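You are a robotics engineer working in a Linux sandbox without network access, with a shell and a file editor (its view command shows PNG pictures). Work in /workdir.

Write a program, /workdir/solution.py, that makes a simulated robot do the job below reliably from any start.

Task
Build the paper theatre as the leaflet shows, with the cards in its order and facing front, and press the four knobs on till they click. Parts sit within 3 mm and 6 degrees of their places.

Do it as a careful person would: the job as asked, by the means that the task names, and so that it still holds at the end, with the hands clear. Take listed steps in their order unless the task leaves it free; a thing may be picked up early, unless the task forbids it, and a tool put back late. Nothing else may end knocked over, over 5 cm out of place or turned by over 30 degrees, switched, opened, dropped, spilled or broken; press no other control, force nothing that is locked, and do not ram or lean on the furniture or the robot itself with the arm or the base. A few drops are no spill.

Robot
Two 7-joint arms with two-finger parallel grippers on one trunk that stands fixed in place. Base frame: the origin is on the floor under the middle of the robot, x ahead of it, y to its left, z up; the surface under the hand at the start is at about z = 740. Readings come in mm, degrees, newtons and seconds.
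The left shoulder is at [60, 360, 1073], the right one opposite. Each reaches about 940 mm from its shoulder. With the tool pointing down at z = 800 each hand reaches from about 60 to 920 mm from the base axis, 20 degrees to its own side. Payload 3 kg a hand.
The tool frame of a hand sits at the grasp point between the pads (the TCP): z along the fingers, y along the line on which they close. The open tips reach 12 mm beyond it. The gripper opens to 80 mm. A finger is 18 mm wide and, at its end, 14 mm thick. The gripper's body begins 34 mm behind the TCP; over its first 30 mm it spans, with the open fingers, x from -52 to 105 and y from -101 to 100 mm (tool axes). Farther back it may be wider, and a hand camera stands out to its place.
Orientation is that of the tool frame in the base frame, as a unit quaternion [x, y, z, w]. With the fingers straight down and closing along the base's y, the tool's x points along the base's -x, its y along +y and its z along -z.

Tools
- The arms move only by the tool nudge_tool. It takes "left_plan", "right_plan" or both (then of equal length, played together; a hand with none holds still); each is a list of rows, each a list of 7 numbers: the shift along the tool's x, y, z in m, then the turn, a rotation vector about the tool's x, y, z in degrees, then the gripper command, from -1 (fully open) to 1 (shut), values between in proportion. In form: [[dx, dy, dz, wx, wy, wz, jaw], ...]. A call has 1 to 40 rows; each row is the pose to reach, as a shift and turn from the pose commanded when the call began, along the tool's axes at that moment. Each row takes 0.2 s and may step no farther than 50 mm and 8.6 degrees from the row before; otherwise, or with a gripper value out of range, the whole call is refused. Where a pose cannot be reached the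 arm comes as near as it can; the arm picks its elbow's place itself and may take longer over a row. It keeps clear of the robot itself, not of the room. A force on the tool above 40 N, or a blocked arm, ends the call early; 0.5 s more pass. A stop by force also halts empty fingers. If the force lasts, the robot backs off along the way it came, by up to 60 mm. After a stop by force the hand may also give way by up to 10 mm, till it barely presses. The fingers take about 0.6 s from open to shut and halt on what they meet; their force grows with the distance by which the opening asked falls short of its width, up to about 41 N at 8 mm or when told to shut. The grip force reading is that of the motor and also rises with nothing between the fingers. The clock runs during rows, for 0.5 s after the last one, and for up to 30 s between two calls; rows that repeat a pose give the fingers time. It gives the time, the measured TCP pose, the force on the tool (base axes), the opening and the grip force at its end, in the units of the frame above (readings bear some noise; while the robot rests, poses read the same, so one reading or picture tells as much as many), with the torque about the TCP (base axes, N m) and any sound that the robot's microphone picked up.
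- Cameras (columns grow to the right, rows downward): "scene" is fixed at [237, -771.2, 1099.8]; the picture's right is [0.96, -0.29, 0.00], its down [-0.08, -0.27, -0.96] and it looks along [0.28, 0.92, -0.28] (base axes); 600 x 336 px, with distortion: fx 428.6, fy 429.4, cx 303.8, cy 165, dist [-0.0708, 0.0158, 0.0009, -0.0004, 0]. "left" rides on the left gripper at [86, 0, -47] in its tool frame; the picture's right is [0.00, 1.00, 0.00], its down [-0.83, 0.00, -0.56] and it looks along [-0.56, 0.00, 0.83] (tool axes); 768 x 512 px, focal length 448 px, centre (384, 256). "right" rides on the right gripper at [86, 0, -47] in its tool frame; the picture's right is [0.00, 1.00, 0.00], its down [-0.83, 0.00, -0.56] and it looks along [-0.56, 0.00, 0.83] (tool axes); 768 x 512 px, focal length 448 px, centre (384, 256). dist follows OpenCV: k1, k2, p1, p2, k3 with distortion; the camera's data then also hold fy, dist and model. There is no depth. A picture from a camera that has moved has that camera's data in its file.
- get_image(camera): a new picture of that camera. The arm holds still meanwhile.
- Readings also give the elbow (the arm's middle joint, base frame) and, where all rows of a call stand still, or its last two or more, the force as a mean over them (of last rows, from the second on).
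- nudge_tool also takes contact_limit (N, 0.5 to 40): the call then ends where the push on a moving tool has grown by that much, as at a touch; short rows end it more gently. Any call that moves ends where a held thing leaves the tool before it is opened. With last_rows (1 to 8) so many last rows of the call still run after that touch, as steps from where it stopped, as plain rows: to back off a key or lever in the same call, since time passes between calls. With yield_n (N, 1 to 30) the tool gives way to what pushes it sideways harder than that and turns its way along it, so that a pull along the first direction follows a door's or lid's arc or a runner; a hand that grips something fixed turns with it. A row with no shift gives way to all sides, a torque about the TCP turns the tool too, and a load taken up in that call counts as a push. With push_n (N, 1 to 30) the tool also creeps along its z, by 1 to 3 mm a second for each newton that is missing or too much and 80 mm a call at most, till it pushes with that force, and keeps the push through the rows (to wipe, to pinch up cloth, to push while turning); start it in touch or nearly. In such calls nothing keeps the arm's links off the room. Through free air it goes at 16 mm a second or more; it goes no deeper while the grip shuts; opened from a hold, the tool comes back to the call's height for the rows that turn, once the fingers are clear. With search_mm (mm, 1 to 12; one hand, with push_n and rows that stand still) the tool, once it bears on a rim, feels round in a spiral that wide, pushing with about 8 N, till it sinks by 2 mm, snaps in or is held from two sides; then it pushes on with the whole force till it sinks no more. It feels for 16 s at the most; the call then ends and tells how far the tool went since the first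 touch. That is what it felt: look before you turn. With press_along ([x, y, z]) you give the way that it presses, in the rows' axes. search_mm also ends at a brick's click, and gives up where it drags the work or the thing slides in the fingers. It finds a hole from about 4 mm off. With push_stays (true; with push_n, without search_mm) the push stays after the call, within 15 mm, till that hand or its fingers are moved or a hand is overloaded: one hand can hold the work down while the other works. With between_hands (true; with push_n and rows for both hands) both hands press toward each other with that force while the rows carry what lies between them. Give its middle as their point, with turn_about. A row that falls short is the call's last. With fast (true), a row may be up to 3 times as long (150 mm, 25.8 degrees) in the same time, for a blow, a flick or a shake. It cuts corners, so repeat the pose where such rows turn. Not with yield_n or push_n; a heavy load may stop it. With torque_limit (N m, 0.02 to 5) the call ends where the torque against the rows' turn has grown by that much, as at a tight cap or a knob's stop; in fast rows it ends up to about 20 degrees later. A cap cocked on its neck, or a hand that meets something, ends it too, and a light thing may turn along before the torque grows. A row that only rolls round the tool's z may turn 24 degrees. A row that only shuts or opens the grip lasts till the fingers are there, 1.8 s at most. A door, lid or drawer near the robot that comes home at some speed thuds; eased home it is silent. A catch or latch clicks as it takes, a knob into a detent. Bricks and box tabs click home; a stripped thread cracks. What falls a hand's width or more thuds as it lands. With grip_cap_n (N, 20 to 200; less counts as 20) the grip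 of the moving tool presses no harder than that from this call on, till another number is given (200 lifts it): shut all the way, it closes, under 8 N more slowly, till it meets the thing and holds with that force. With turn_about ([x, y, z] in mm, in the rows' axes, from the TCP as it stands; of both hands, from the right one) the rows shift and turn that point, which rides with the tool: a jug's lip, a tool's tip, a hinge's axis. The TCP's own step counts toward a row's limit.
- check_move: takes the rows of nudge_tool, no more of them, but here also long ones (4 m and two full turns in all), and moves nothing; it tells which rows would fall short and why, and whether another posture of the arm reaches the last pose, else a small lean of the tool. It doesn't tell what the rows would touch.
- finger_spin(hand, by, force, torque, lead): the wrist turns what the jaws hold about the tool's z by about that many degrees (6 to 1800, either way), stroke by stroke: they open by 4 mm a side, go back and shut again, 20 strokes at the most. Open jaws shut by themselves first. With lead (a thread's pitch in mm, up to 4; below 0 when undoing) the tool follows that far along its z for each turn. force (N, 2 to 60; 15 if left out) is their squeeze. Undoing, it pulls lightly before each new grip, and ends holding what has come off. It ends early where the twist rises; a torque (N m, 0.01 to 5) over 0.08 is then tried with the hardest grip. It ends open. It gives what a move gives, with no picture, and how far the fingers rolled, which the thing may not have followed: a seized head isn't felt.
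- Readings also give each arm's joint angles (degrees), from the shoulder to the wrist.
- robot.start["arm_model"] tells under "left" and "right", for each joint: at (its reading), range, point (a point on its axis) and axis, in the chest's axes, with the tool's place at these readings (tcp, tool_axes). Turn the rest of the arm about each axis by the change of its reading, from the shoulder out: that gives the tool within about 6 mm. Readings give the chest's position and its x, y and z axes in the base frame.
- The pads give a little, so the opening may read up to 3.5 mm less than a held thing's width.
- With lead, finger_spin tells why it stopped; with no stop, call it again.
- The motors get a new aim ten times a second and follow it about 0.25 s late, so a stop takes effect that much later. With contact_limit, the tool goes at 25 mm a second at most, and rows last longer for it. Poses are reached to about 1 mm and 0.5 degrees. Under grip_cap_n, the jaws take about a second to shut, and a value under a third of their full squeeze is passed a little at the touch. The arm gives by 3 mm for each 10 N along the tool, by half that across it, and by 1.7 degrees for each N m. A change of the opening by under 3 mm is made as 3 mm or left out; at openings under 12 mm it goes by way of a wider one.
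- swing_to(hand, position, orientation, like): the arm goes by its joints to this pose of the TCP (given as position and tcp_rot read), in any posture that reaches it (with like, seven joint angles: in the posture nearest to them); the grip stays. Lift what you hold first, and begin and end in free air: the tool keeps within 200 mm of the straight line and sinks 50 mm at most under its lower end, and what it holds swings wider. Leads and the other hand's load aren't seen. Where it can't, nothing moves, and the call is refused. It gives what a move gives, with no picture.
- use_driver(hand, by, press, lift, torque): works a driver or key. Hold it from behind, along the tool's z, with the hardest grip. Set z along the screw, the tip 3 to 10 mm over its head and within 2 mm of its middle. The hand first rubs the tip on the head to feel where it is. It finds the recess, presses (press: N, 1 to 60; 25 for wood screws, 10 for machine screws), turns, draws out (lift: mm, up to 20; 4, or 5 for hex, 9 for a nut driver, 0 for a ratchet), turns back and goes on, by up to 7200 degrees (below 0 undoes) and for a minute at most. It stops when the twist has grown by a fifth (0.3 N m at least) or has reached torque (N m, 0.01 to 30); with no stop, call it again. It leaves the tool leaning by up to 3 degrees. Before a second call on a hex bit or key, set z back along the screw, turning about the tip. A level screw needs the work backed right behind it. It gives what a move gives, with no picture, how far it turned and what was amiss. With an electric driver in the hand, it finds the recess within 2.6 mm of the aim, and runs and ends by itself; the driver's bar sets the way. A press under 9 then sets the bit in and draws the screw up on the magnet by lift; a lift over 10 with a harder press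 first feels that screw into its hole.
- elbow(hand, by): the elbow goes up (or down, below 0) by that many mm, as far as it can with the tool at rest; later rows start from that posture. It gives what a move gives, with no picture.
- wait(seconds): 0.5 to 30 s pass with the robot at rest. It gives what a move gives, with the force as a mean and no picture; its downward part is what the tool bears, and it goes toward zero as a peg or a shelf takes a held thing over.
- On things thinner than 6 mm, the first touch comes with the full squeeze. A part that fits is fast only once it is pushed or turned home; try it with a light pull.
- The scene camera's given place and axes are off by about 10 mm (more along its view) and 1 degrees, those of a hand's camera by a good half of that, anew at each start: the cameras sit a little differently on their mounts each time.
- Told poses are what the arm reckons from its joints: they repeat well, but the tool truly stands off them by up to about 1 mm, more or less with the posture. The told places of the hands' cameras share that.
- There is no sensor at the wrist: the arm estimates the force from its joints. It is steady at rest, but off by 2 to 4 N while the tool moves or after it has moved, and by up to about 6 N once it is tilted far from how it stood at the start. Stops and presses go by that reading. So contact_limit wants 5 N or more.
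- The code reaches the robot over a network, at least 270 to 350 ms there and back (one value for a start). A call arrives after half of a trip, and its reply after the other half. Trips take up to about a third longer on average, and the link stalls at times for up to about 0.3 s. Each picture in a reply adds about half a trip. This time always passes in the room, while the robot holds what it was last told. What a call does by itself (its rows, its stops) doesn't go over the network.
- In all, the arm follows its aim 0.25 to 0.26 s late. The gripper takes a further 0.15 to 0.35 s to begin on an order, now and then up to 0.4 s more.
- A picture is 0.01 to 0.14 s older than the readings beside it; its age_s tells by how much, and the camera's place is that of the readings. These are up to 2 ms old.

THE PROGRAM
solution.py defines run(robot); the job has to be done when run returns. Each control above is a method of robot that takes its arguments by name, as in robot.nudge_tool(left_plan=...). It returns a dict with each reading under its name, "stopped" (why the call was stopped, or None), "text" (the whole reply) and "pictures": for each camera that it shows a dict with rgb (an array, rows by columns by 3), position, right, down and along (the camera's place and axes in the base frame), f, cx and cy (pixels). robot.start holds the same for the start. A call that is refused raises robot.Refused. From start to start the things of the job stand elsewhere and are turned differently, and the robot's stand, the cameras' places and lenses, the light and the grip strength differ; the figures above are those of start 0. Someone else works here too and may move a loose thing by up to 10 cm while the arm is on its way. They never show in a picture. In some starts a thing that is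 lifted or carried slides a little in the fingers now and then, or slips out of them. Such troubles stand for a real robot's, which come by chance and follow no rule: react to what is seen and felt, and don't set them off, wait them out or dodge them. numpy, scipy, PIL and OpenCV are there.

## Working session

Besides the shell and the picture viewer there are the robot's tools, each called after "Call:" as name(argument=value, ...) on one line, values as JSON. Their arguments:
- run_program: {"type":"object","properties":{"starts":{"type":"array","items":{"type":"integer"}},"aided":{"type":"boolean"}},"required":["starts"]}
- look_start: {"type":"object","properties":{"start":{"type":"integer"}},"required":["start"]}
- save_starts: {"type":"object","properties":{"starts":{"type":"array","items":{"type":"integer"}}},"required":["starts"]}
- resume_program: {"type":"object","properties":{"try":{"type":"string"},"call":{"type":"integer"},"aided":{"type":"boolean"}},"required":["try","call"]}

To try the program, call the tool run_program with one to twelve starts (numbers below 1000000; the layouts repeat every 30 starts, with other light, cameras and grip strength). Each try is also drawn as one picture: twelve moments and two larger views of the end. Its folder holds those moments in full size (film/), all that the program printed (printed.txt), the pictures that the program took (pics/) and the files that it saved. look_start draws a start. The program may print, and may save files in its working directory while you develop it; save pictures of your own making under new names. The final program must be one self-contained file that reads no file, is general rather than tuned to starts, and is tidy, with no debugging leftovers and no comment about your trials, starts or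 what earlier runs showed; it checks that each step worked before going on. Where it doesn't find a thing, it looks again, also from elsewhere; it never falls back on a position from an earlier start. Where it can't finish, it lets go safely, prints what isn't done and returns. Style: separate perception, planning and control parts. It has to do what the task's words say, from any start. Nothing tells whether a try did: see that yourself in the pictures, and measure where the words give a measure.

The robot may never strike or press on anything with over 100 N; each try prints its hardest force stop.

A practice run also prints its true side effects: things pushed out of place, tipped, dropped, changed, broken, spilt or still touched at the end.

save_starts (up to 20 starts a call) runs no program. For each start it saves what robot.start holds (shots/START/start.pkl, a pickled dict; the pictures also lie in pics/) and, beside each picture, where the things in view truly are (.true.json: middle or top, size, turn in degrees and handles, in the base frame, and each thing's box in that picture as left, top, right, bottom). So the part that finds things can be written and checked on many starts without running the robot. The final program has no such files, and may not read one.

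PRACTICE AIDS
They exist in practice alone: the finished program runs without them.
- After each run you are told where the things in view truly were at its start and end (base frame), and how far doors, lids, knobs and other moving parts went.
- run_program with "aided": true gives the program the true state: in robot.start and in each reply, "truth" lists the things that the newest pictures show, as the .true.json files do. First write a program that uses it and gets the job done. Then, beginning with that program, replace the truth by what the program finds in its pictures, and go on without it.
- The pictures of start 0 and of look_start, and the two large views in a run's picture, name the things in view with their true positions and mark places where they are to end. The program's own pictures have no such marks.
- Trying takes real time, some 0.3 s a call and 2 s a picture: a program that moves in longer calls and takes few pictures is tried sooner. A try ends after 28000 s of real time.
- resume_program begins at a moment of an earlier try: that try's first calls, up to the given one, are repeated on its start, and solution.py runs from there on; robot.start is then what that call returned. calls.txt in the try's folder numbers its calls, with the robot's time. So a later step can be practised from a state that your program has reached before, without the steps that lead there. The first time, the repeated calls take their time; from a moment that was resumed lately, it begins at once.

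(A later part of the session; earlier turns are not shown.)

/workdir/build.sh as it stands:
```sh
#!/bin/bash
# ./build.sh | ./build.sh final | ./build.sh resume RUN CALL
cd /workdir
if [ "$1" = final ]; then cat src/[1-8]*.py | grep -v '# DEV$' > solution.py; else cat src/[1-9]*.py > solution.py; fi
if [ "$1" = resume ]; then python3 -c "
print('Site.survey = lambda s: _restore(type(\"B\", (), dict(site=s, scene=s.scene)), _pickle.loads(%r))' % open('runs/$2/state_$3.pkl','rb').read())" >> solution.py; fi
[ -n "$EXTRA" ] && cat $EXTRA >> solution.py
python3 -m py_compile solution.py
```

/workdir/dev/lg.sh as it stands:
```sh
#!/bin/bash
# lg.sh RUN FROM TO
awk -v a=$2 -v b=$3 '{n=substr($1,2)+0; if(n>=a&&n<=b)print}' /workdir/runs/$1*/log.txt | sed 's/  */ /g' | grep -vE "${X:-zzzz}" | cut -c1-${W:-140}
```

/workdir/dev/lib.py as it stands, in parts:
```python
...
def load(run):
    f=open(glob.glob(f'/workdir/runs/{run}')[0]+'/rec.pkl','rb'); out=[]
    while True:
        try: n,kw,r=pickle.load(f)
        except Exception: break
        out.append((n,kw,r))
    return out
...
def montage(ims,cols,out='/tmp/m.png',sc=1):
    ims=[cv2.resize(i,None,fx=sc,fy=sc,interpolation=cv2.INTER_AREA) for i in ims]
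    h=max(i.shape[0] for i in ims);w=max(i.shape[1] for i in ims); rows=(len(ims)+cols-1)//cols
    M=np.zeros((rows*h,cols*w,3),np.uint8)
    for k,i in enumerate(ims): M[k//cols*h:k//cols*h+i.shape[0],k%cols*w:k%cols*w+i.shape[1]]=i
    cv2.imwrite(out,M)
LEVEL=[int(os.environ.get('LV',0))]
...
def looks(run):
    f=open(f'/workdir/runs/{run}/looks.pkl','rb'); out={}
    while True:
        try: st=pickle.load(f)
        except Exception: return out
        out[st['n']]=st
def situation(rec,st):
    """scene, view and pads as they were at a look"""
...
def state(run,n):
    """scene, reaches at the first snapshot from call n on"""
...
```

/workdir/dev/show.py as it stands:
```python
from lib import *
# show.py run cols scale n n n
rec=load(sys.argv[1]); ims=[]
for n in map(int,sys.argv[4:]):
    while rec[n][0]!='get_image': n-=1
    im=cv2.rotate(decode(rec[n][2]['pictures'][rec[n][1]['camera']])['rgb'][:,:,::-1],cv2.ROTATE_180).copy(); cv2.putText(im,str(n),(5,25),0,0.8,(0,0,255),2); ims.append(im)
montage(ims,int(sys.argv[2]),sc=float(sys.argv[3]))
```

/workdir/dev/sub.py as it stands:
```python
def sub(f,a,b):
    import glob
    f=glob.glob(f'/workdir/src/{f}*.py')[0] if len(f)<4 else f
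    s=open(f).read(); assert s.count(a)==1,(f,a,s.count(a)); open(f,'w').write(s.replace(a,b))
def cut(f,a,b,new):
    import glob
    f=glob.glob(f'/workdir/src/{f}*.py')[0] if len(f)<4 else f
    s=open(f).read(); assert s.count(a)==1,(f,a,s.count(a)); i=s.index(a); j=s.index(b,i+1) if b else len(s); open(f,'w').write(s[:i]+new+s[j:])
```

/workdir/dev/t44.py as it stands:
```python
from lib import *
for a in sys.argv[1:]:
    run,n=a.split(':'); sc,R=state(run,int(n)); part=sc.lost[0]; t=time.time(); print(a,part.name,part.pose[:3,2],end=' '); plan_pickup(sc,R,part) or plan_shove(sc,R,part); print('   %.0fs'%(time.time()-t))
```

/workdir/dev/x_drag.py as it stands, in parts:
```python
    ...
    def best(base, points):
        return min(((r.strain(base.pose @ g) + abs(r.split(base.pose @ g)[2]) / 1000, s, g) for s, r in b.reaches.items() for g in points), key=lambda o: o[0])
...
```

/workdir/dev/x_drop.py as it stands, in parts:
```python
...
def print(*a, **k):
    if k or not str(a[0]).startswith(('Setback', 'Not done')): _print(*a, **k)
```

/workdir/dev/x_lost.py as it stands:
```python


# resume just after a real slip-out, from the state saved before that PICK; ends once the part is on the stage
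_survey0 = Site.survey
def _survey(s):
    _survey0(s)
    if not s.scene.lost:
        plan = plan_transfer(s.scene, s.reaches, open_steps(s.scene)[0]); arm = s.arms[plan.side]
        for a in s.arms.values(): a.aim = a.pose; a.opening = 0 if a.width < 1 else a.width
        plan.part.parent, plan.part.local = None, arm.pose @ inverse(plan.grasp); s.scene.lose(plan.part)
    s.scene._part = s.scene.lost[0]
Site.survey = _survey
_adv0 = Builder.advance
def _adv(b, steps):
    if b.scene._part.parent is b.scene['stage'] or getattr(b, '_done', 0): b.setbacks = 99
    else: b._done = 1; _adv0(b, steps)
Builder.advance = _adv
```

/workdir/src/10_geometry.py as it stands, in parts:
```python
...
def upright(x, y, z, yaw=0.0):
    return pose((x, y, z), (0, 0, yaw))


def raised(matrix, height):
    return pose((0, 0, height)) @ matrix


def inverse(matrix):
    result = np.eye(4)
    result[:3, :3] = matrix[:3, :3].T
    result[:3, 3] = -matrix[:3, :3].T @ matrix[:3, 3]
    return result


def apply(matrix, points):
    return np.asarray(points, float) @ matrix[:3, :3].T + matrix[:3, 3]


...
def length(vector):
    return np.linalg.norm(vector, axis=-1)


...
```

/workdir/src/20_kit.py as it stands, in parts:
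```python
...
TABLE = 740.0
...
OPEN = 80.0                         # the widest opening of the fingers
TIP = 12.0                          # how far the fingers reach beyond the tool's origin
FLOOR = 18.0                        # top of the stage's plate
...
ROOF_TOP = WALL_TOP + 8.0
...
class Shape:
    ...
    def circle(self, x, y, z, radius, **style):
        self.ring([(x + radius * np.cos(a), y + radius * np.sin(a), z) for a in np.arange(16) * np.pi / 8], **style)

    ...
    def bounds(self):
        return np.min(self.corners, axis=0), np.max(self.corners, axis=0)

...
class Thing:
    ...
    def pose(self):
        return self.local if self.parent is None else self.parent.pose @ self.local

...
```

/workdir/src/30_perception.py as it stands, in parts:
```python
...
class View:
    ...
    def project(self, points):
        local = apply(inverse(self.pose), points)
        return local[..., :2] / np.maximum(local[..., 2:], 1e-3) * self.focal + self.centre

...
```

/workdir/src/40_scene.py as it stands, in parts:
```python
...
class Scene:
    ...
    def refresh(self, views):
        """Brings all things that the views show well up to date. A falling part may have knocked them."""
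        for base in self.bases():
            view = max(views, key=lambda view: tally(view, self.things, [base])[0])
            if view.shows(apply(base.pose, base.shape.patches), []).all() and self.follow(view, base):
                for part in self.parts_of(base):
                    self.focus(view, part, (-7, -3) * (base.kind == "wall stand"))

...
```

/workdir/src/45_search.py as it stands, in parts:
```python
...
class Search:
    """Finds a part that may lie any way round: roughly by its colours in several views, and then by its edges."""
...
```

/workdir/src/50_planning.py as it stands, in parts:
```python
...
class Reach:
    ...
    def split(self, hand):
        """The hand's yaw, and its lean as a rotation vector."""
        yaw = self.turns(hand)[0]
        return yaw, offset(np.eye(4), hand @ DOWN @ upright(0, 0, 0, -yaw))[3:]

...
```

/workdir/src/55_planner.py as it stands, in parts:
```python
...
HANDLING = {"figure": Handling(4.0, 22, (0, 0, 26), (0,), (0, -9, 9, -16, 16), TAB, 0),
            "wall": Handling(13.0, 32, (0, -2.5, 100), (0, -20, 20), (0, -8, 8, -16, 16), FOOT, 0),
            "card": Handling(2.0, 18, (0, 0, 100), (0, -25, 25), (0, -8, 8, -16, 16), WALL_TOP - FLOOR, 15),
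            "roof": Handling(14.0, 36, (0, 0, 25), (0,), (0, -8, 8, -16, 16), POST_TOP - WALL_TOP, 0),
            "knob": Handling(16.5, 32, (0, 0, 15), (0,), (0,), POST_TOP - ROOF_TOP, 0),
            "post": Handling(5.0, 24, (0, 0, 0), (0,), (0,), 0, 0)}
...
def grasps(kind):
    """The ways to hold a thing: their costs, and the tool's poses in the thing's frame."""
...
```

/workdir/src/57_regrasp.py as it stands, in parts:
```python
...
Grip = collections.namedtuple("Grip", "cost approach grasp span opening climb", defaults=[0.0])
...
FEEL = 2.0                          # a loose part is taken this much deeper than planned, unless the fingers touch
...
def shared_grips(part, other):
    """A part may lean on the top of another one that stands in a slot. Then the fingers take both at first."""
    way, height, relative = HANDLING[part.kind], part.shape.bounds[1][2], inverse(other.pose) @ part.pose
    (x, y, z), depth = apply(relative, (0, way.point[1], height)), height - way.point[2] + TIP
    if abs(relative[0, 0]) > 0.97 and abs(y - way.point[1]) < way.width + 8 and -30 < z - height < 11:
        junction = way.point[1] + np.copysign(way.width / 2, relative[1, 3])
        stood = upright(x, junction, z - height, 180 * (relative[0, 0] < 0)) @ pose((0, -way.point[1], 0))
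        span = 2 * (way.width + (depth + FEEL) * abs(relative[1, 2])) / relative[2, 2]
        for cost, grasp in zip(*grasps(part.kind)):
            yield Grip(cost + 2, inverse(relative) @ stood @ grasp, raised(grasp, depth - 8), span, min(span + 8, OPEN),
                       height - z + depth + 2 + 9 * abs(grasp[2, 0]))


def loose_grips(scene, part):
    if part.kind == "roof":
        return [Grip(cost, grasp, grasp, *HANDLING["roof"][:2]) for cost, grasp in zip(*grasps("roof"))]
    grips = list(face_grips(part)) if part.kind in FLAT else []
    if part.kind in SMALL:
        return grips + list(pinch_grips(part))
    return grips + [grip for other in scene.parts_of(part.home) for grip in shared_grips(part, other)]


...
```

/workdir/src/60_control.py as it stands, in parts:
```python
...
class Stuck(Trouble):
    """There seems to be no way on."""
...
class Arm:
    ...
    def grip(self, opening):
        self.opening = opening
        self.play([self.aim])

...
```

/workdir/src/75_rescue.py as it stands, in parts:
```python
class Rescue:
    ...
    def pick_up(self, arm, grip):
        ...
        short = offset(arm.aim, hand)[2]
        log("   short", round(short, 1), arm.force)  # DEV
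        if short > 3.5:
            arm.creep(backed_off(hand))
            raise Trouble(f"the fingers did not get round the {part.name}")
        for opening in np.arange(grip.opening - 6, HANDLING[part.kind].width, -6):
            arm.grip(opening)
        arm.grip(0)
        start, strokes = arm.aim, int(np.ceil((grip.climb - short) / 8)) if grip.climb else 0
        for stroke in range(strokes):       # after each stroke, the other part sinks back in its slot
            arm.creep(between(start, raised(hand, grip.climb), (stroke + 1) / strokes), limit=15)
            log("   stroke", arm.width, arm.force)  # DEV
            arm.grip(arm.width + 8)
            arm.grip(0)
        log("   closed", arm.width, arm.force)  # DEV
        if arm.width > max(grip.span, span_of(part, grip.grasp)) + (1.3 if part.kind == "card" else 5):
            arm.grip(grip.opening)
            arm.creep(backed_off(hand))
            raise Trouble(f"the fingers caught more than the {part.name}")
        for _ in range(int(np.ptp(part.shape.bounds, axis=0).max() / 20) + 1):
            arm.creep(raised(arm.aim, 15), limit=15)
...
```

```bash
cd /workdir && X="follow|then|try" W=130 dev/lg.sh 030_start156 0 60
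```

```text
[8] LOCATED cloud [682.71 263.45 800.63] up [-0. -0.45 0.89] top towards [0.45 0.07] [28.51 0.86]
[16] LOCATED cloud [682.9 263.6 800.57] up [ 0. -0.45 0.89] top towards [0.44 0.07] [31.65 0.85]
[16] pickup 2.38 ('left', array([ 0., 0., -104., 0., -8., 0.]), -24, 25)
[19] near [32.92 34.25] [-0.07 0.92 -1.63 -0.19 0.03 -0.05]
[20] short -2.0 [ 1.5 -0.2 2.2]
[25] LAG [-0.58 1.25 -3.02 -0.34 0.08 -0.04]
[26] stroke 4.3 [ 0.7 -1.8 6.1]
[27] LAG [-0.59 1.35 -3.03 -0.51 0.06 -0.03]
[29] LAG [-0.61 1.45 -3.03 -0.6 0.14 -0.1 ]
[31] stroke 3.8 [ 0.2 -1.8 0.6]
[33] closed 3.6 [-0.2 -1.1 0.8]
[34] up 1.7 [-0.4 -1.9 -0.3] False
[35] up 1.7 [-0.3 -0.9 -0.8] False
[36] up 1.7 [ 0.3 -1.1 -1.7] False
[37] up 1.7 [ 0.4 -1.2 -2. ] False
[38] up 1.7 [ 0.7 -0.8 -0.5] False
[39] up 1.7 [-0.3 -0.9 -1.3] False
[40] up 1.7 [ 1. -0.9 -1.8] False
[44] GAUGED 0.86 [ 0.54 -0.15 -1.8 0.28 0.58 -0.08]
[44] GOAL 0.27 stage [ -0.8 0. -102.3 0. -8.58 0. ]
[47] in hand [20.34 0.95] [ 0.09 0.07 -2.1 0.02 0.62 -0.01] | alt [20.26 0.95] [-0.35 -0.56 -0. ]
[47] at [ -0.95 0.13 142.98 0.14 0.26 0.56]
[50] in hand [20.19 0.95] [ 0.1 0.07 -2.12 0.03 0.62 -0.01] | alt [20.09 0.94] [-0.3 -0.67 -0.02]
[50] at [ -0.59 -0.35 111.48 0.17 0.27 0.08]
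[51] lowered [-0.18 -0.08 14.23 -0.09 0.01 0.01] [0.2 0.3 0.6] False {}
[54] VERIFY cloud 0.9 [ 0.27 0.01 0.02 0.02 0. -0.15]
```

```bash
cd /workdir/dev && cat > rr.py <<'EOF'
from lib import *
rec=load(sys.argv[1]); s=sys.argv[2]
for i in range(int(sys.argv[3]),int(sys.argv[4])+1):
    n,kw,r=rec[i]
    if s+'_position' in r: P=kw.get(s+'_plan',[[0]*7]); print(i,len(P),(np.array(P[-1][:3])*1000).round(1),round(40-40*P[-1][6]),'->',np.array(r[s+'_position']),r[s+'_width'],np.array(r[s+'_contact_force']),(r['stopped'] or '')[15:70])
EOF
python3 rr.py 030_start156 left 20 35
```

```text
20 15 [ 0.2  0.1 38.9] 25 -> [707.3 266.8 842.3] 24.8 [ 1.5 -0.2  2.2] 
21 1 [0. 0. 0.] 19 -> [707.3 266.8 842.4] 18.8 [ 1.4 -0.2  2.3] 
22 1 [0. 0. 0.] 13 -> [707.1 266.8 842.3] 13.0 [ 0.8 -0.2  1.9] 
23 1 [0. 0. 0.] 7 -> [707.1 266.8 842.3] 9.2 [ 1.1 -0.1  1.8] 
24 1 [0. 0. 0.] 0 -> [706.9 266.7 842.5] 8.6 [ 0.6 -0.4  2.8] 
25 2 [-0.9 -0.3 -7.5] 0 -> [709.  267.  852.7] 4.4 [ 0.5 -1.9  5.9] 
26 6 [0. 0. 0.] 0 -> [709.1 267.  852.7] 4.3 [ 0.7 -1.8  6.1] 
27 1 [0. 0. 0.] 12 -> [709.1 267.  852.7] 12.4 [ 0.5 -1.6  1.6] 
28 6 [0. 0. 0.] 12 -> [709.1 267.  852.7] 12.4 [ 0.5 -1.6  1.6] 
29 1 [0. 0. 0.] 0 -> [709.2 267.  852.7] 4.0 [ 0.7 -1.6  1.6] 
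30 6 [0. 0. 0.] 0 -> [709.2 267.  852.7] 4.0 [ 0.7 -1.6  1.5] 
31 2 [-0.9 -0.3 -7.5] 0 -> [708.3 266.8 857.4] 3.8 [ 0.2 -1.8  0.6] 
32 1 [0. 0. 0.] 12 -> [707.9 266.9 857.4] 11.9 [-0.4 -1.   0.6] 
33 1 [0. 0. 0.] 0 -> [708.  266.9 857.4] 3.6 [-0.2 -1.1  0.8] 
34 4 [ -2.1  -0.8 -14.8] 0 -> [707.9 267.1 872.7] 1.7 [-0.4 -1.9 -0.3] 
35 4 [ -2.1  -0.8 -14.8] 0 -> [707.6 267.4 886.9] 1.7 [-0.3 -0.9 -0.8] 
```

```bash
cd /workdir/dev && cat > /tmp/e.py <<'EOF'
from sub import *
cut('57','''    way, height, relative = HANDLING[part.kind]''','def loose_grips(','''    way, height, slot = HANDLING[part.kind], part.shape.bounds[1][2], other.parent.pose @ other.seat
    middle, depth, relative = way.point[1], height - way.point[2] + TIP, inverse(slot) @ part.pose
    (x, y, z), below = apply(relative, [(0, middle, height), (0, middle, height - depth - FEEL)])
    prop = apply(inverse(slot) @ other.pose, (0, middle, height))
    if abs(relative[0, 0]) > 0.97 and abs(y - prop[1]) < way.width + 8 and -30 < z - height < 11:
        junction = middle + np.copysign(way.width / 2, relative[1, 3])
        stood = upright(x, junction, z - height, 180 * (relative[0, 0] < 0)) @ pose((0, -middle, 0))
        span = (way.width + 2 * max(abs(below[1] - junction), abs(prop[1] - junction))) / relative[2, 2]
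        for cost, grasp in zip(*grasps(part.kind)):
            yield Grip(cost + 2, inverse(relative) @ stood @ grasp, raised(grasp, depth - 8), span, min(span + 8, OPEN),
                       height - z + depth + 2 + 9 * abs(grasp[2, 0]))


''')
sub('75','(grip.climb - short) / 8)','(grip.climb - short) / 4)')
sub('75','arm.grip(arm.width + 8)','arm.grip(arm.width + 7)')
EOF
PYTHONPATH=. python3 /tmp/e.py; python3 t44.py 029_start156:173; cd ..; EXTRA=dev/x_lost.py ./build.sh resume 029_start156 141
```

```text
029_start156:173 cloud [0.44 0.07 0.89] [0]    pickup 2.37 ('left', array([   0.,    0., -104.,    0.,   -8.,    0.]), -26, 25)
   1s
```

Call:
resume_program(try="029_start156", call=149)

```text
start 156: the program ran to its end; ended at 999 s after 272 calls; force stops 0; side effects: none; picture: runs/031_start156/film.png
truly, at the start (base frame, mm): theatre stage middle [737.0, 36.0, 809.0], turned -72.0 degrees; side wall middle [822.0, -172.0, 801.0], turned -59.0 degrees; side wall middle [859.0, -232.0, 801.0], turned 121.0 degrees; sky card middle [868.0, 295.0, 795.0], turned -81.0 degrees; cloud card middle [664.0, 261.0, 795.0], turned -81.0 degrees; mountain card middle [787.0, 281.0, 795.0], turned -81.0 degrees; hill card middle [623.0, 254.0, 795.0], turned -81.0 degrees; lake card middle [747.0, 275.0, 795.0], turned -81.0 degrees; meadow card middle [827.0, 288.0, 795.0], turned -81.0 degrees; curtain card middle [706.0, 268.0, 795.0], turned -81.0 degrees; theatre roof middle [648.0, -195.0, 760.0], turned -91.0 degrees; tree figure middle [550.0, 46.0, 771.0], turned -84.0 degrees; house figure middle [538.0, 156.0, 767.0], turned -84.0 degrees; boat figure middle [544.0, 101.0, 769.0], turned -84.0 degrees; roof knob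 middle [537.0, -116.0, 759.0], turned -85.0 degrees; roof knob middle [541.0, -161.0, 759.0], turned -85.0 degrees
truly, at the end (base frame, mm): theatre stage middle [737.0, 38.0, 809.0], turned -73.0 degrees; side wall middle [732.0, 108.0, 804.0], turned -73.0 degrees; side wall middle [773.0, -23.0, 804.0], turned 107.0 degrees; sky card middle [795.0, 55.0, 808.0], turned -73.0 degrees; cloud card middle [783.0, 53.0, 877.0], turned -75.0 degrees; mountain card middle [787.0, 281.0, 795.0], turned -81.0 degrees; hill card middle [623.0, 254.0, 795.0], turned -81.0 degrees; lake card middle [747.0, 275.0, 795.0], turned -81.0 degrees; meadow card middle [827.0, 288.0, 795.0], turned -81.0 degrees; curtain card middle [706.0, 268.0, 795.0], turned -81.0 degrees; theatre roof middle [648.0, -195.0, 760.0], turned -91.0 degrees; tree figure middle [663.0, 69.0, 775.0], turned -72.0 degrees; house figure middle [678.0, 19.0, 771.0], turned -73.0 degrees; boat figure middle [694.0, -30.0, 773.0], turned -73.0 degrees; roof knob middle [537.0, -116.0, 759.0], turned -85.0 degrees; roof knob middle [541.0, -161.0, 759.0], turned -85.0 degrees
Setback: the cloud is nowhere to be seen.
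Setback: the cloud is nowhere to be seen.
Not done: cloud, mountain, hill, lake, meadow, curtain, roof, knob, knob, knob, knob
real 489 cpu 108
```

```bash
cd /workdir/dev && python3 rr.py 031_start156 left 20 42
```

```text
21 13 [ -92.4 -110.3    0.2] 80 -> [ 619.7  167.3 1062.5] 79.9 [ 1.6 -1.  -0.1] 
23 13 [-110.6   -6.4  -18.8] 80 -> [ 721.2  123.2 1081.4] 79.9 [ 0.5 -0.7 -0.2] 
25 15 [-204.7  512.5  -43.3] 80 -> [ 381.2  559.2 1059.7] 79.9 [ 2.2 -0.6  0.5] 
26 1 [0 0 0] 40 -> [ 380.9  559.4 1060.2] 79.9 [0.6 0.2 1.5] 
28 1 [0 0 0] 40 -> [ 381.3  559.2 1060.1] 79.9 [ 0.5 -0.6  0. ] 
30 1 [0 0 0] 40 -> [ 381.1  559.3 1060.1] 79.9 [ 0.5 -0.2  0.7] 
32 1 [0 0 0] 40 -> [ 381.1  559.2 1060.2] 79.9 [-0.7 -0.4  0.2] 
34 1 [0 0 0] 40 -> [ 381.4  559.1 1060.1] 79.9 [ 0.1 -1.3 -0.1] 
35 14 [-400.5 -264.8   36.7] 80 -> [ 781.5  294.4 1023. ] 79.9 [-0.6  0.   1.4] 
37 8 [-112.5  -72.1  -10.9] 80 -> [ 772.5  167.4 1062.7] 79.9 [ 0.8 -0.2 -0.4] 
39 4 [ -6.7 -38.4  -0.1] 80 -> [ 765.8  128.3 1061.5] 79.9 [-0.2 -1.7 -0.8] 
41 8 [  35.2 -123.    39.4] 80 -> [ 729.9    5.5 1022.4] 79.9 [-0.9 -0.9 -0.3] 
```

```bash
cd /workdir && X="follow|then|try" W=130 dev/lg.sh 031_start156 0 40; sed -n '147,153p' runs/031_start156/calls.txt; cd dev; python3 - <<'EOF'
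from lib import *
for run in ('030_start156','031_start156'):
    r=load(run)[0][2]; print(r['time_s'],r['left_position'],r['left_width'],r.get('stopped'))
EOF
```

```text
[8] LOCATED cloud [831.79 57.13 820.87] up [-0.3 -0.34 0.89] top towards [ 0.43 -0.17] [-12.15 0.18]
[16] LOCATED cloud [782.78 48.65 951.18] up [-0.04 -0.04 1. ] top towards [ 0.05 -0.02] [-8.27 0.24]
[24] LOCATED cloud [779.32 50.1 953.73] up [0.02 0.01 1. ] top towards [-0.01 0.02] [-13.6 0.26]
[33] LOCATED cloud [779.9 50.45 948.26] up [0.04 0.03 1. ] top towards [-0.04 0.03] [-6.35 0.32]
147 309.6 s nudge_tool
148 311.5 s nudge_tool
149 315.6 s nudge_tool
150 317.7 s nudge_tool
151 318.1 s get_image
152 320.6 s nudge_tool
153 320.9 s get_image
313.4 [666.1, 261.1, 988.5] 0.0 stopped in row 6 (left hand): the held thing left the tool; the commanded pose is now the measured one
315.6 [780.7, 50.1, 998.1] 1.9 None
```

```bash
cd /workdir; cat src/45_search.py; cat dev/t38.py; cd dev; python3 show.py 031_start156 3 0.65 4 8 10 12 14 16
```

```text
def render(view, things, stride=4):
    """For a coarse grid of a view's pixels: the depth of the nearest thing, and its index (-1 where there is none)."""
    pixels = np.stack(np.meshgrid(*[np.arange((stride - 1) / 2, size, stride) for size in view.size]), axis=-1)
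    rays = 2000 * np.insert((pixels - view.centre) / view.focal, 2, 1, axis=-1).reshape(-1, 3)
    nearest, owner = np.ones(len(rays)), np.full(len(rays), -1)
    for index, thing in enumerate(things):
        camera = inverse(thing.pose) @ view.pose
        local = rays @ camera[:3, :3].T
        hit = np.flatnonzero(pierce(camera[:3, 3], local, *thing.shape.hull))
        depth = np.min([entry(camera[:3, 3], local[hit], *solid) for solid in thing.shape.solids], axis=0)
        owner[hit[depth < nearest[hit]]] = index
        nearest[hit] = np.minimum(nearest[hit], depth)
    return 2000 * nearest.reshape(pixels.shape[:2]), owner.reshape(pixels.shape[:2])


def colour_gap(view, rgb, colours):
    """How far pixels are from the nearest of these colours, in any usual light."""
    shades = [shade * (np.array(colour) + gloss).clip(0) * view.grey / GREY
              for colour in colours for gloss in (-12, 0, 15, 30) for shade in np.arange(0.3, 1.8, 0.04)]
    return KDTree(np.minimum(shades, 255) / view.grey).query(rgb / view.grey)[0] / (0.2 + length(rgb / view.grey))


class Stains:
    """Where a view has the colours of a part (up to 1), and where it rather has those of other things (down to -1)."""

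    def __init__(self, view, part, things):
        self.view = view
        self.depth, owner = render(view, things + [view.fingers], stride=2)
        rgb = cv2.resize(view.rgb, owner.shape[::-1], interpolation=cv2.INTER_AREA)
        relative = rgb / view.grey
        others = length(relative - relative.mean(axis=2, keepdims=True).clip(0, 1.08)) / (0.2 + length(relative))
        windows = [DARK_WOOD, LIGHT_WOOD] + [COATS[thing.name][0] for thing in things if thing.kind == "card"]
        for index, thing in enumerate(things + [view.fingers]):
            mask = owner == index
            if thing.kind == "card":
                others[mask] = np.minimum(others[mask], colour_gap(view, rgb[mask], windows))
            elif thing.name in COATS:
                others[mask] = np.minimum(others[mask] + 0.05, colour_gap(view, rgb[mask], COATS[thing.name].values()))
            else:
                others[mask] = 0
        others = np.clip(others - 0.03, 0, 0.12)
        gaps = np.array([colour_gap(view, rgb, [colour]) for colour in COATS[part.name].values()]).clip(0.03) - 0.03
        self.sharp = self.maps = np.clip(2 * (others - gaps) / (others + gaps + 0.03), -1, 1)

    def soften(self, pixels, strictness):
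        """Spreads the stains by some pixels, and lets other colours count for less."""
        spread = [4 * np.sqrt(cv2.GaussianBlur(sharp.clip(0), (0, 0), pixels / 2)) - 1 for sharp in self.sharp]
        self.maps = np.maximum(self.sharp, spread if pixels > 3 else -1).clip(-strictness, 1)

    def at(self, points, coats):
        """The values at the points, each for its colour. Nothing speaks against points that cannot show."""
        cells = np.round(self.view.project(points) / 2 - 0.25).astype(int)
        x, y = np.moveaxis(np.clip(cells, 0, self.view.size // 2 - 1), -1, 0)
        hidden = (points - self.view.pose[:3, 3]) @ self.view.pose[:3, 2] > self.depth[y, x] + 3
        return np.maximum(self.maps[coats, y, x], hidden - 1.0) * ((x == cells[..., 0]) & (y == cells[..., 1]))

    def rays(self, count, random):
        """Rays through random pixels that have the part's colours. Small patches get more than their share."""
        _, patches, stats, _ = cv2.connectedComponentsWithStats((self.sharp[0] > 0.3).astype(np.uint8))
        weights = ((patches > 0) / np.sqrt(stats[patches, cv2.CC_STAT_AREA] + 10) + 1e-6).ravel()
        y, x = np.unravel_index(random.choice(weights.size, count, p=weights / weights.sum()), patches.shape)
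        local = np.insert((2 * np.column_stack([x, y]) + 0.5 - self.view.centre) / self.view.focal, 2, 1, axis=1)
        return local @ self.view.pose[:3, :3].T


class Search:
    """Finds a part that may lie any way round: roughly by its colours in several views, and then by its edges."""

    def __init__(self, scene, part, views):
        self.scene, self.part, self.views = scene, part, views
        self.before = part.pose
        self.stains = [Stains(view, part, scene.things + [scene.leaflet]) for view in views]
        self.random = np.random.default_rng(0)
        shape = part.shape
        self.corners = np.array(shape.corners)[ConvexHull(shape.corners).vertices] - shape.middle
        spokes = self.random.permutation(shape.cloud[shape.cloud[:, 2] >= TAB * (part.kind == "figure")] - shape.middle)
        self.face = np.ptp(spokes[:, 1]) / 2 * (part.kind in FLAT)      # flat parts are probed on the nearer face
        spokes[:, 1] *= part.kind not in FLAT
        inner = spokes - unit(spokes) * self.random.uniform(2, 6, (len(spokes), 1))
        inner = inner[shape.contains(inner + shape.middle)][:48]
        outer = spokes + unit(spokes) * 5
        outer = outer[~shape.contains(outer + shape.middle)][:24]
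        self.points, self.inner = np.vstack([inner, outer]), len(inner)
        self.coats = abs(self.points[:, 2:] + shape.middle[2] - list(COATS[part.name])).argmin(axis=1)
        self.weights = 0.05 + np.ptp(unit(list(COATS[part.name].values())), axis=1)[self.coats[:self.inner]]

    def likeness(self, middles, turns):
        """How well the views' colours suit the part with its middle at these points, turned in these ways."""
        points = self.points @ turns.transpose(0, 2, 1) + middles[:, None]
        faces = 1 / np.ptp(self.corners, axis=0)
        total = 0.0
        for stains in self.stains:
            facing = unit(stains.view.pose[:3, 3] - middles)[:, None] @ turns
            values = stains.at(points + self.face * np.sign(facing[..., 1:2]) * turns[:, None, :, 1], self.coats)
            contrast = np.average(values[:, :self.inner], 1, self.weights) - values[:, self.inner:].clip(0).mean(1) / 2
            total += contrast * np.sqrt(length(facing[:, 0] * faces / faces.max()))
        way = length((middles - apply(self.before, self.part.shape.middle))[:, :2])
        return total / len(self.stains) - ~self.scene.on_field(middles, 130) - way / 4000

    def throws(self, stains, count):
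        """Random ways in which the part may rest on the table or on a thing, where a view has its colours."""
        random = self.random
        leans = random.normal(0, 22, (count, 2)) * random.integers(2, size=(count, 1))
        sides = Rotation.create_group("O")[random.integers(24, size=count)]
        turns = (Rotation.from_euler("xyz", np.column_stack([leans, random.uniform(0, 90, count)]), True) * sides).as_matrix()
        toppled = Rotation.from_euler("xyz", random.normal(0, (50, 5, 12), (count, 3)), True).as_matrix()
        turns[::2] = self.before[:3, :3] @ toppled[::2]
        floors = [TABLE] * 3 + [apply(thing.pose, thing.shape.patches[0])[2] for thing in self.scene.things if thing.shape.patches]
        spokes = (turns @ random.choice(self.points[:self.inner][self.coats[:self.inner] == 0], count)[..., None])[..., 0]
        heights = random.choice(floors, count) - (turns[:, 2] @ self.corners.T).min(axis=1) + spokes[:, 2]
        camera, rays = stains.view.pose[:3, 3], stains.rays(count, random)
        return camera + rays * ((heights - camera[2]) / np.minimum(rays[:, 2], -0.01))[:, None] - spokes, turns

    def soften(self, spread):
        for stains in self.stains:
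            stains.soften(spread * length(self.corners).mean(), min(1, 0.025 / spread))

    def guesses(self, count):
        """The best few different poses by colour. Each of many good throws is bettered by random steps."""
        middles, turns = map(np.concatenate, zip(*[self.throws(stains, 3000) for stains in self.stains]))
        self.soften(0.2)
        best = np.argsort(-self.likeness(middles, turns))[:100]
        middles, turns, tries = middles[best], turns[best], 16
        for spread in np.geomspace(0.2, 0.02, 24):
            self.soften(spread)
            steps = self.random.normal(0, spread, (len(best), tries, 6)) * np.linspace(0, 1, tries)[:, None]
            turns = Rotation.from_rotvec(1.5 * steps[..., 3:].reshape(-1, 3)).as_matrix() @ turns.repeat(tries, axis=0)
            middles = middles.repeat(tries, axis=0) + steps[..., :3].reshape(-1, 3) * length(self.corners).mean()
            middles[:, 2] = np.maximum(middles[:, 2], TABLE - (turns[:, 2] @ self.corners.T).min(axis=1))
            best = self.likeness(middles, turns).reshape(-1, tries).argmax(axis=1) + tries * np.arange(len(best))
            middles, turns = middles[best], turns[best]
        chosen = []
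        for index in np.argsort(-self.likeness(middles, turns)):
            guess = pose(middles[index]) @ block_diag(turns[index], 1)
            if len(chosen) < count and all(length(offset(other, guess) / (1, 1, 1, 3, 3, 3)) > 7 for other in chosen):
                chosen.append(guess)
        return [guess @ pose(-self.part.shape.middle) for guess in chosen]

    def settle(self, guess):
        """Fits the part by its edges. It speaks against a pose if it cuts into things, or is turned far from before."""
        part, world = self.part, self.scene.things + [self.part]
        part.local = guess
        for radius in (8, 4):
            fit(self.views, world, {part: (4, 4, 4, 8, 8, 8)}, radius)
        found, expected = sum(tally(view, world, [part]) for view in self.views)
        likeness = self.likeness(apply(part.local, [part.shape.middle]), part.local[None, :3, :3])[0]
        sunk = max(0.0, TABLE - 1.5 - apply(part.local, part.shape.corners)[:, 2].min())
        inner = apply(part.local, self.points[:self.inner] + part.shape.middle)
        cut = sum(thing.shape.contains(apply(inverse(thing.pose), inner)).mean() for thing in self.scene.things if thing.parent)
        turned = length(offset(self.before, part.local)[3:]) / 180 * (part.kind != "knob")
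        merit = (found - 0.5 * expected) / len(self.views) + 30 * (likeness - cut) - sunk
        log("      guess", apply(part.local, part.shape.middle), part.local[2, :3], part.local[:2, 2], np.array([merit, found / (expected + 2), likeness, cut, turned]), level=2)  # DEV
        share = found / (expected + 10) if likeness > -0.15 and cut < 0.3 else 0.0
        return Match(merit - turned * (30 if part.kind == "card" else 1), share, part.local)

    def grounded(self, place):
        """Takes small errors out of a pose: a small part that is nearly level is level, and rests on what is below."""
        shape = self.part.shape
        if self.part.kind == "knob":
            place = place @ upright(0, 0, 0, np.degrees(np.arctan2(place[2, 1], place[2, 0])))
        axis = max((sign * axis for axis in place[:3, :3].T for sign in SIGNS), key=operator.itemgetter(2))
        if self.part.kind in SMALL and axis[2] > np.cos(np.radians(6)):
            place = about(apply(place, shape.middle), np.degrees(np.cross(axis, (0, 0, 1)))) @ place
        corners = apply(place, shape.corners)
        gap = min(corners[:, 2].min() - self.scene.floor(corners), key=abs)
        return raised(place, -gap * (abs(gap) < 2.5))

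    def run(self, places):
        """Leaves the part at its likeliest pose, be it one of these places. Returns the share of its edges that show."""
        best = max(map(self.settle, self.guesses(10) + places), key=lambda match: match.merit)
        middle = self.part.shape.middle
        twins = [best.pose @ about(middle, (0, 0, flip)) @ about(middle, (0, roll, 0))
                 for flip in (0, 90 if self.part.kind == "knob" else 180) for roll in (0, 90, 180, 270)]
        best = max(map(self.settle, twins), key=lambda match: match.merit)
        self.part.local = self.grounded(best.pose)
        log("   LOCATED", self.part.name, apply(best.pose, middle), "up", best.pose[2, :3], "top towards", best.pose[:2, 2], np.array(best[:2]))  # DEV
        return best.share


from lib import *
import re
ims=[]
for d in sorted(glob.glob('/workdir/runs/019*')):
    run=os.path.basename(d); rec=None
    for m in re.finditer(r'DROP (\w+) (\d+) (\d+) (\d+) (.*)',open(d+'/log.txt').read()):
        name,n0,n1,n2,T=m[1],int(m[2]),int(m[3]),int(m[4]),eval(m[5]); tag=run[9:]+name
        if not T or sys.argv[1:] and not any(re.search(a,tag) for a in sys.argv[1:]): continue
        if rec is None: rec=load(run); L=looks(run); st=pickle.load(open(glob.glob(d+'/state*')[0],'rb'))
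        out=[]; LEVEL[0]=int(os.environ.get('LV',-1))
        for a,b in ((n0,n1),(n1,n2+1)):
            S=[situation(rec,L[n]) for n in L if a<n<b]
            if not S: continue
            sc=S[0][0]; V=[s[1] for s in S]; sc.leaflet=Thing('leaflet',leaflet_shape(),st['leaflet']); sc.field=st['field']
            kind='figure' if name in FIGURE_PROFILES else 'card' if name in CARD_COLOURS else name
            part=Thing(kind,figure_shape(FIGURE_PROFILES[name]) if kind=='figure' else globals()[kind+'_shape'](),name=name)
            m0=max(n for n in L if n<n0); sc0,v0,_=situation(rec,L[m0]); p0=min([p for p in sc0.things if p.name==name],key=lambda p:length(p.pose[:2,3]-v0.hand[:2,3])).pose
            side=L[m0]['side']; part.local=prev if out and good else reading(rec[n0][2],side)@inverse(reading(rec[m0+2][2],side))@p0
            sc.refresh(V)
            t=time.time(); se=Search(sc,part,V); share=se.run([p0,part.local]) if not os.environ.get('MAP') else 0
            prev=part.local; good=share>.6
            out.append(f'{len(V)}v {share:.2f} err {length(apply(part.pose,part.shape.middle)-T[0][0]):.0f} tilt {np.degrees(np.arccos(part.pose[2,2].clip(-1,1))):.0f} {time.time()-t:.0f}s')
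        pickle.dump((run,[n for n in L if n0<n<=n2][-1],kind,name,part.local,[t.local for t in sc.things]),open(f'/workdir/dev/cases/{tag}.pkl','wb'))
        print(tag,T[0][2],'|',' | '.join(out),flush=True)
        if os.environ.get('MAP'):
            row=[]
            for v,stn in zip(V,se.stains):
                c=v.project(np.array(T[0][0])); r=150 if kind in('card','wall') else 44
                crop=lambda im:cv2.resize(cv2.getRectSubPix(im.astype(np.float32),(2*r,2*r),tuple(map(float,c))),(190,190))[::-1,::-1]
                row+=[crop(v.rgb[:,:,::-1]),crop(cv2.resize(np.dstack([127.5*(1+stn.sharp[i%len(stn.sharp)]) for i in range(3)]),None,fx=2,fy=2))]
            ims.append(np.hstack(row).clip(0,255).astype(np.uint8)); continue
        v=max(V,key=lambda v:tally(v,sc.things+[part],[part])[1]); im=overlay(v,[part],sc.things+[part],rot=False)
        c=v.project(np.array(T[0][0]))*2; r=330 if kind in('card','wall') else 110
        im=cv2.resize(cv2.getRectSubPix(im,(2*r,2*r),tuple(map(float,c))),(260,260),interpolation=cv2.INTER_AREA)[::-1,::-1].copy(); cv2.putText(im,tag,(3,16),0,.6,(0,0,255),2); ims.append(im)
montage(ims,1) if os.environ.get('MAP') else montage(ims,6)
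```

View /tmp/m.png

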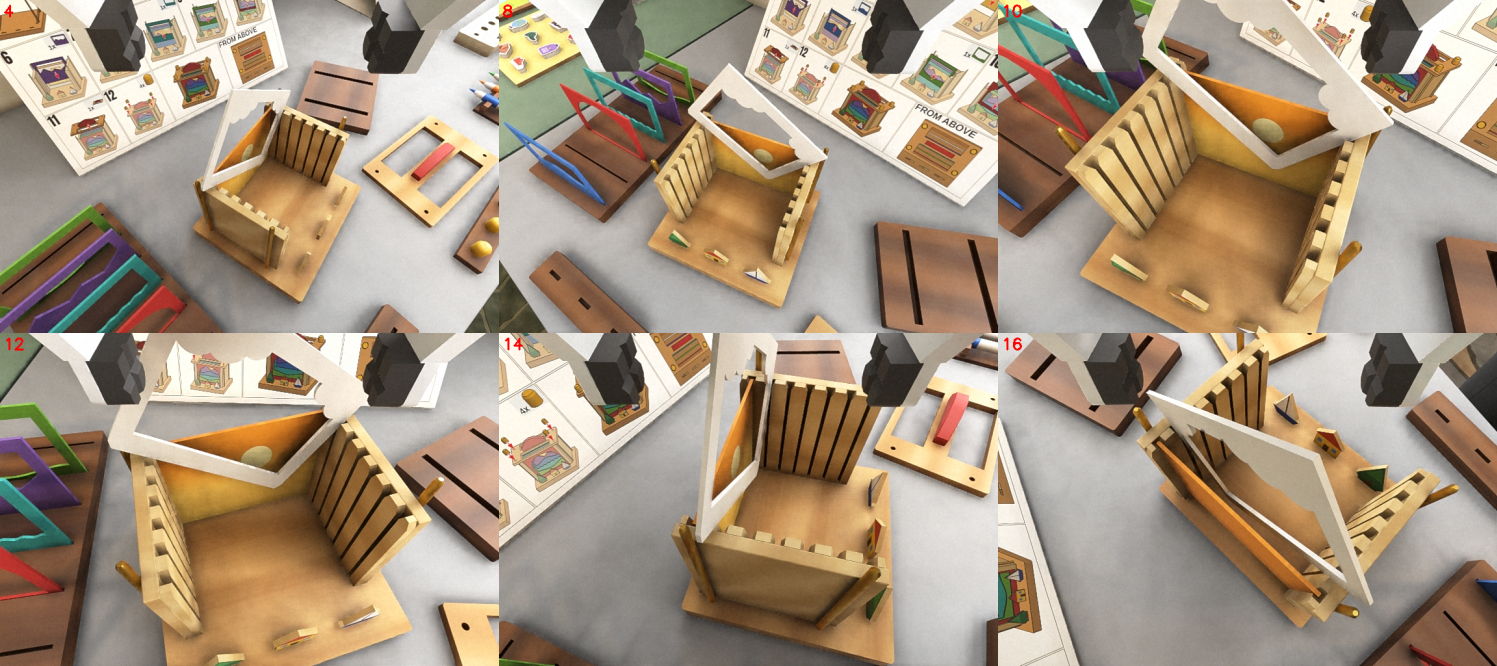

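```bash
cd /workdir/dev && cat > /tmp/e.py <<'EOF'
from sub import *
sub('45','''        toppled = Rotation.from_euler("xyz", random.normal(0, (50, 5, 12), (count, 3)), True).as_matrix()
''','''        perched = random.random(count) < 0.2       # it may also have caught on the walls, the posts or the cards
        toppled = Rotation.from_euler("xyz", random.normal(0, np.where(perched[:, None], 25, (50, 5, 12))), True).as_matrix()
''')
sub('45','''        heights = random.choice(floors, count) - (turns''','''        floors = np.where(perched, TABLE + random.uniform(FLOOR, ROOF_TOP, count), random.choice(floors, count))
        heights = floors - (turns''')
sub('/workdir/dev/x_lost.py','''        for a in s.arms.values(): a.aim''','''        if arm.width > 1: raise Stuck('no slip this time')
        for a in s.arms.values(): a.aim''')
EOF
PYTHONPATH=. python3 /tmp/e.py; cat > t45.py <<'EOF'
from lib import *
run=sys.argv[1]; rec=load(run); L=looks(run); sc0,R=state(run,int(sys.argv[2])); part=sc0.lost[0]; P=part.local
for a in sys.argv[3:]:
    a,b=map(int,a.split('-')); S=[situation(rec,L[n]) for n in L if a<=n<=b]; sc=S[0][0]; V=[s[1] for s in S]; sc.leaflet,sc.field=sc0.leaflet,sc0.field
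    LEVEL[0]=-1; sc.refresh(V); LEVEL[0]=int(os.environ.get('LV',0))
    if Search(sc,part,V).run([part.local])<0.4: part.local=P
EOF
python3 t45.py 031_start156 0 1-8 9-16 17-24 35-42 43-50
```

```text
[0]    LOCATED cloud [781.22  53.11 877.26] up [-0.59 -0.01  0.81] top towards [ 0.17 -0.56] [24.16  0.88]
[0]    LOCATED cloud [781.29  53.3  877.32] up [-0.59 -0.01  0.81] top towards [ 0.17 -0.56] [28.53  0.86]
[0]    LOCATED cloud [781.08  53.11 877.64] up [-0.59 -0.01  0.81] top towards [ 0.17 -0.56] [25.89  0.87]
[0]    LOCATED cloud [781.32  53.1  877.39] up [-0.59 -0.01  0.81] top towards [ 0.17 -0.56] [30.24  0.92]
[0]    LOCATED cloud [781.35  54.78 878.11] up [-0.59 -0.01  0.81] top towards [ 0.17 -0.56] [23.44  0.87]
```

```bash
cd /workdir/dev && cat > t46.py <<'EOF'
from lib import *
run='029_start156'; rec=load(run); L=looks(run); LEVEL[0]=-1; best={}
for n in L:
    if n<150 or n>190: continue
    sc,v,_=situation(rec,L[n])
    for p in sc.things:
        if p.kind=='card':
            d=apply(inverse(p.pose),v.pose[:3,3])-(0,0,50); c=v.project(apply(p.pose,p.shape.corners))
            q=abs(d[1])/length(d)**2*((c>0)&(c<v.size)).all()
            if q>best.get(p.name,(0,))[0]: best[p.name]=(q,v,p.pose)
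s2=situation(load('031_start156'),looks('031_start156')[16]); sc0,R=state('031_start156',0); p=sc0.lost[0]
S=[situation(load('031_start156'),looks('031_start156')[n]) for n in (10,12,14,16)]; sc=S[0][0]; sc.leaflet,sc.field=sc0.leaflet,sc0.field; Search(sc,p,[s[1] for s in S]).run([]); best['cloud']=(1,S[3][1],p.pose)
ims=[]
for k,(q,v,P) in best.items():
    X,Z=np.meshgrid(np.arange(-70,70,.4),np.arange(105,-5,-.4)); px=v.project(apply(P,np.dstack([X,0*X,Z]).reshape(-1,3))).reshape(*X.shape,2).astype(np.float32)
    im=cv2.remap(v.rgb.clip(0,255).astype(np.uint8)[:,:,::-1].copy(),px,None,cv2.INTER_CUBIC)
    for x in range(-60,61,10):
        for z in range(0,101,10): cv2.circle(im,(int((x+70)/.4),int((105-z)/.4)),1,(0,0,0),-1)
    ims.append(im)
montage(ims,4)
EOF
python3 t46.py
```

```text
(no output)
```

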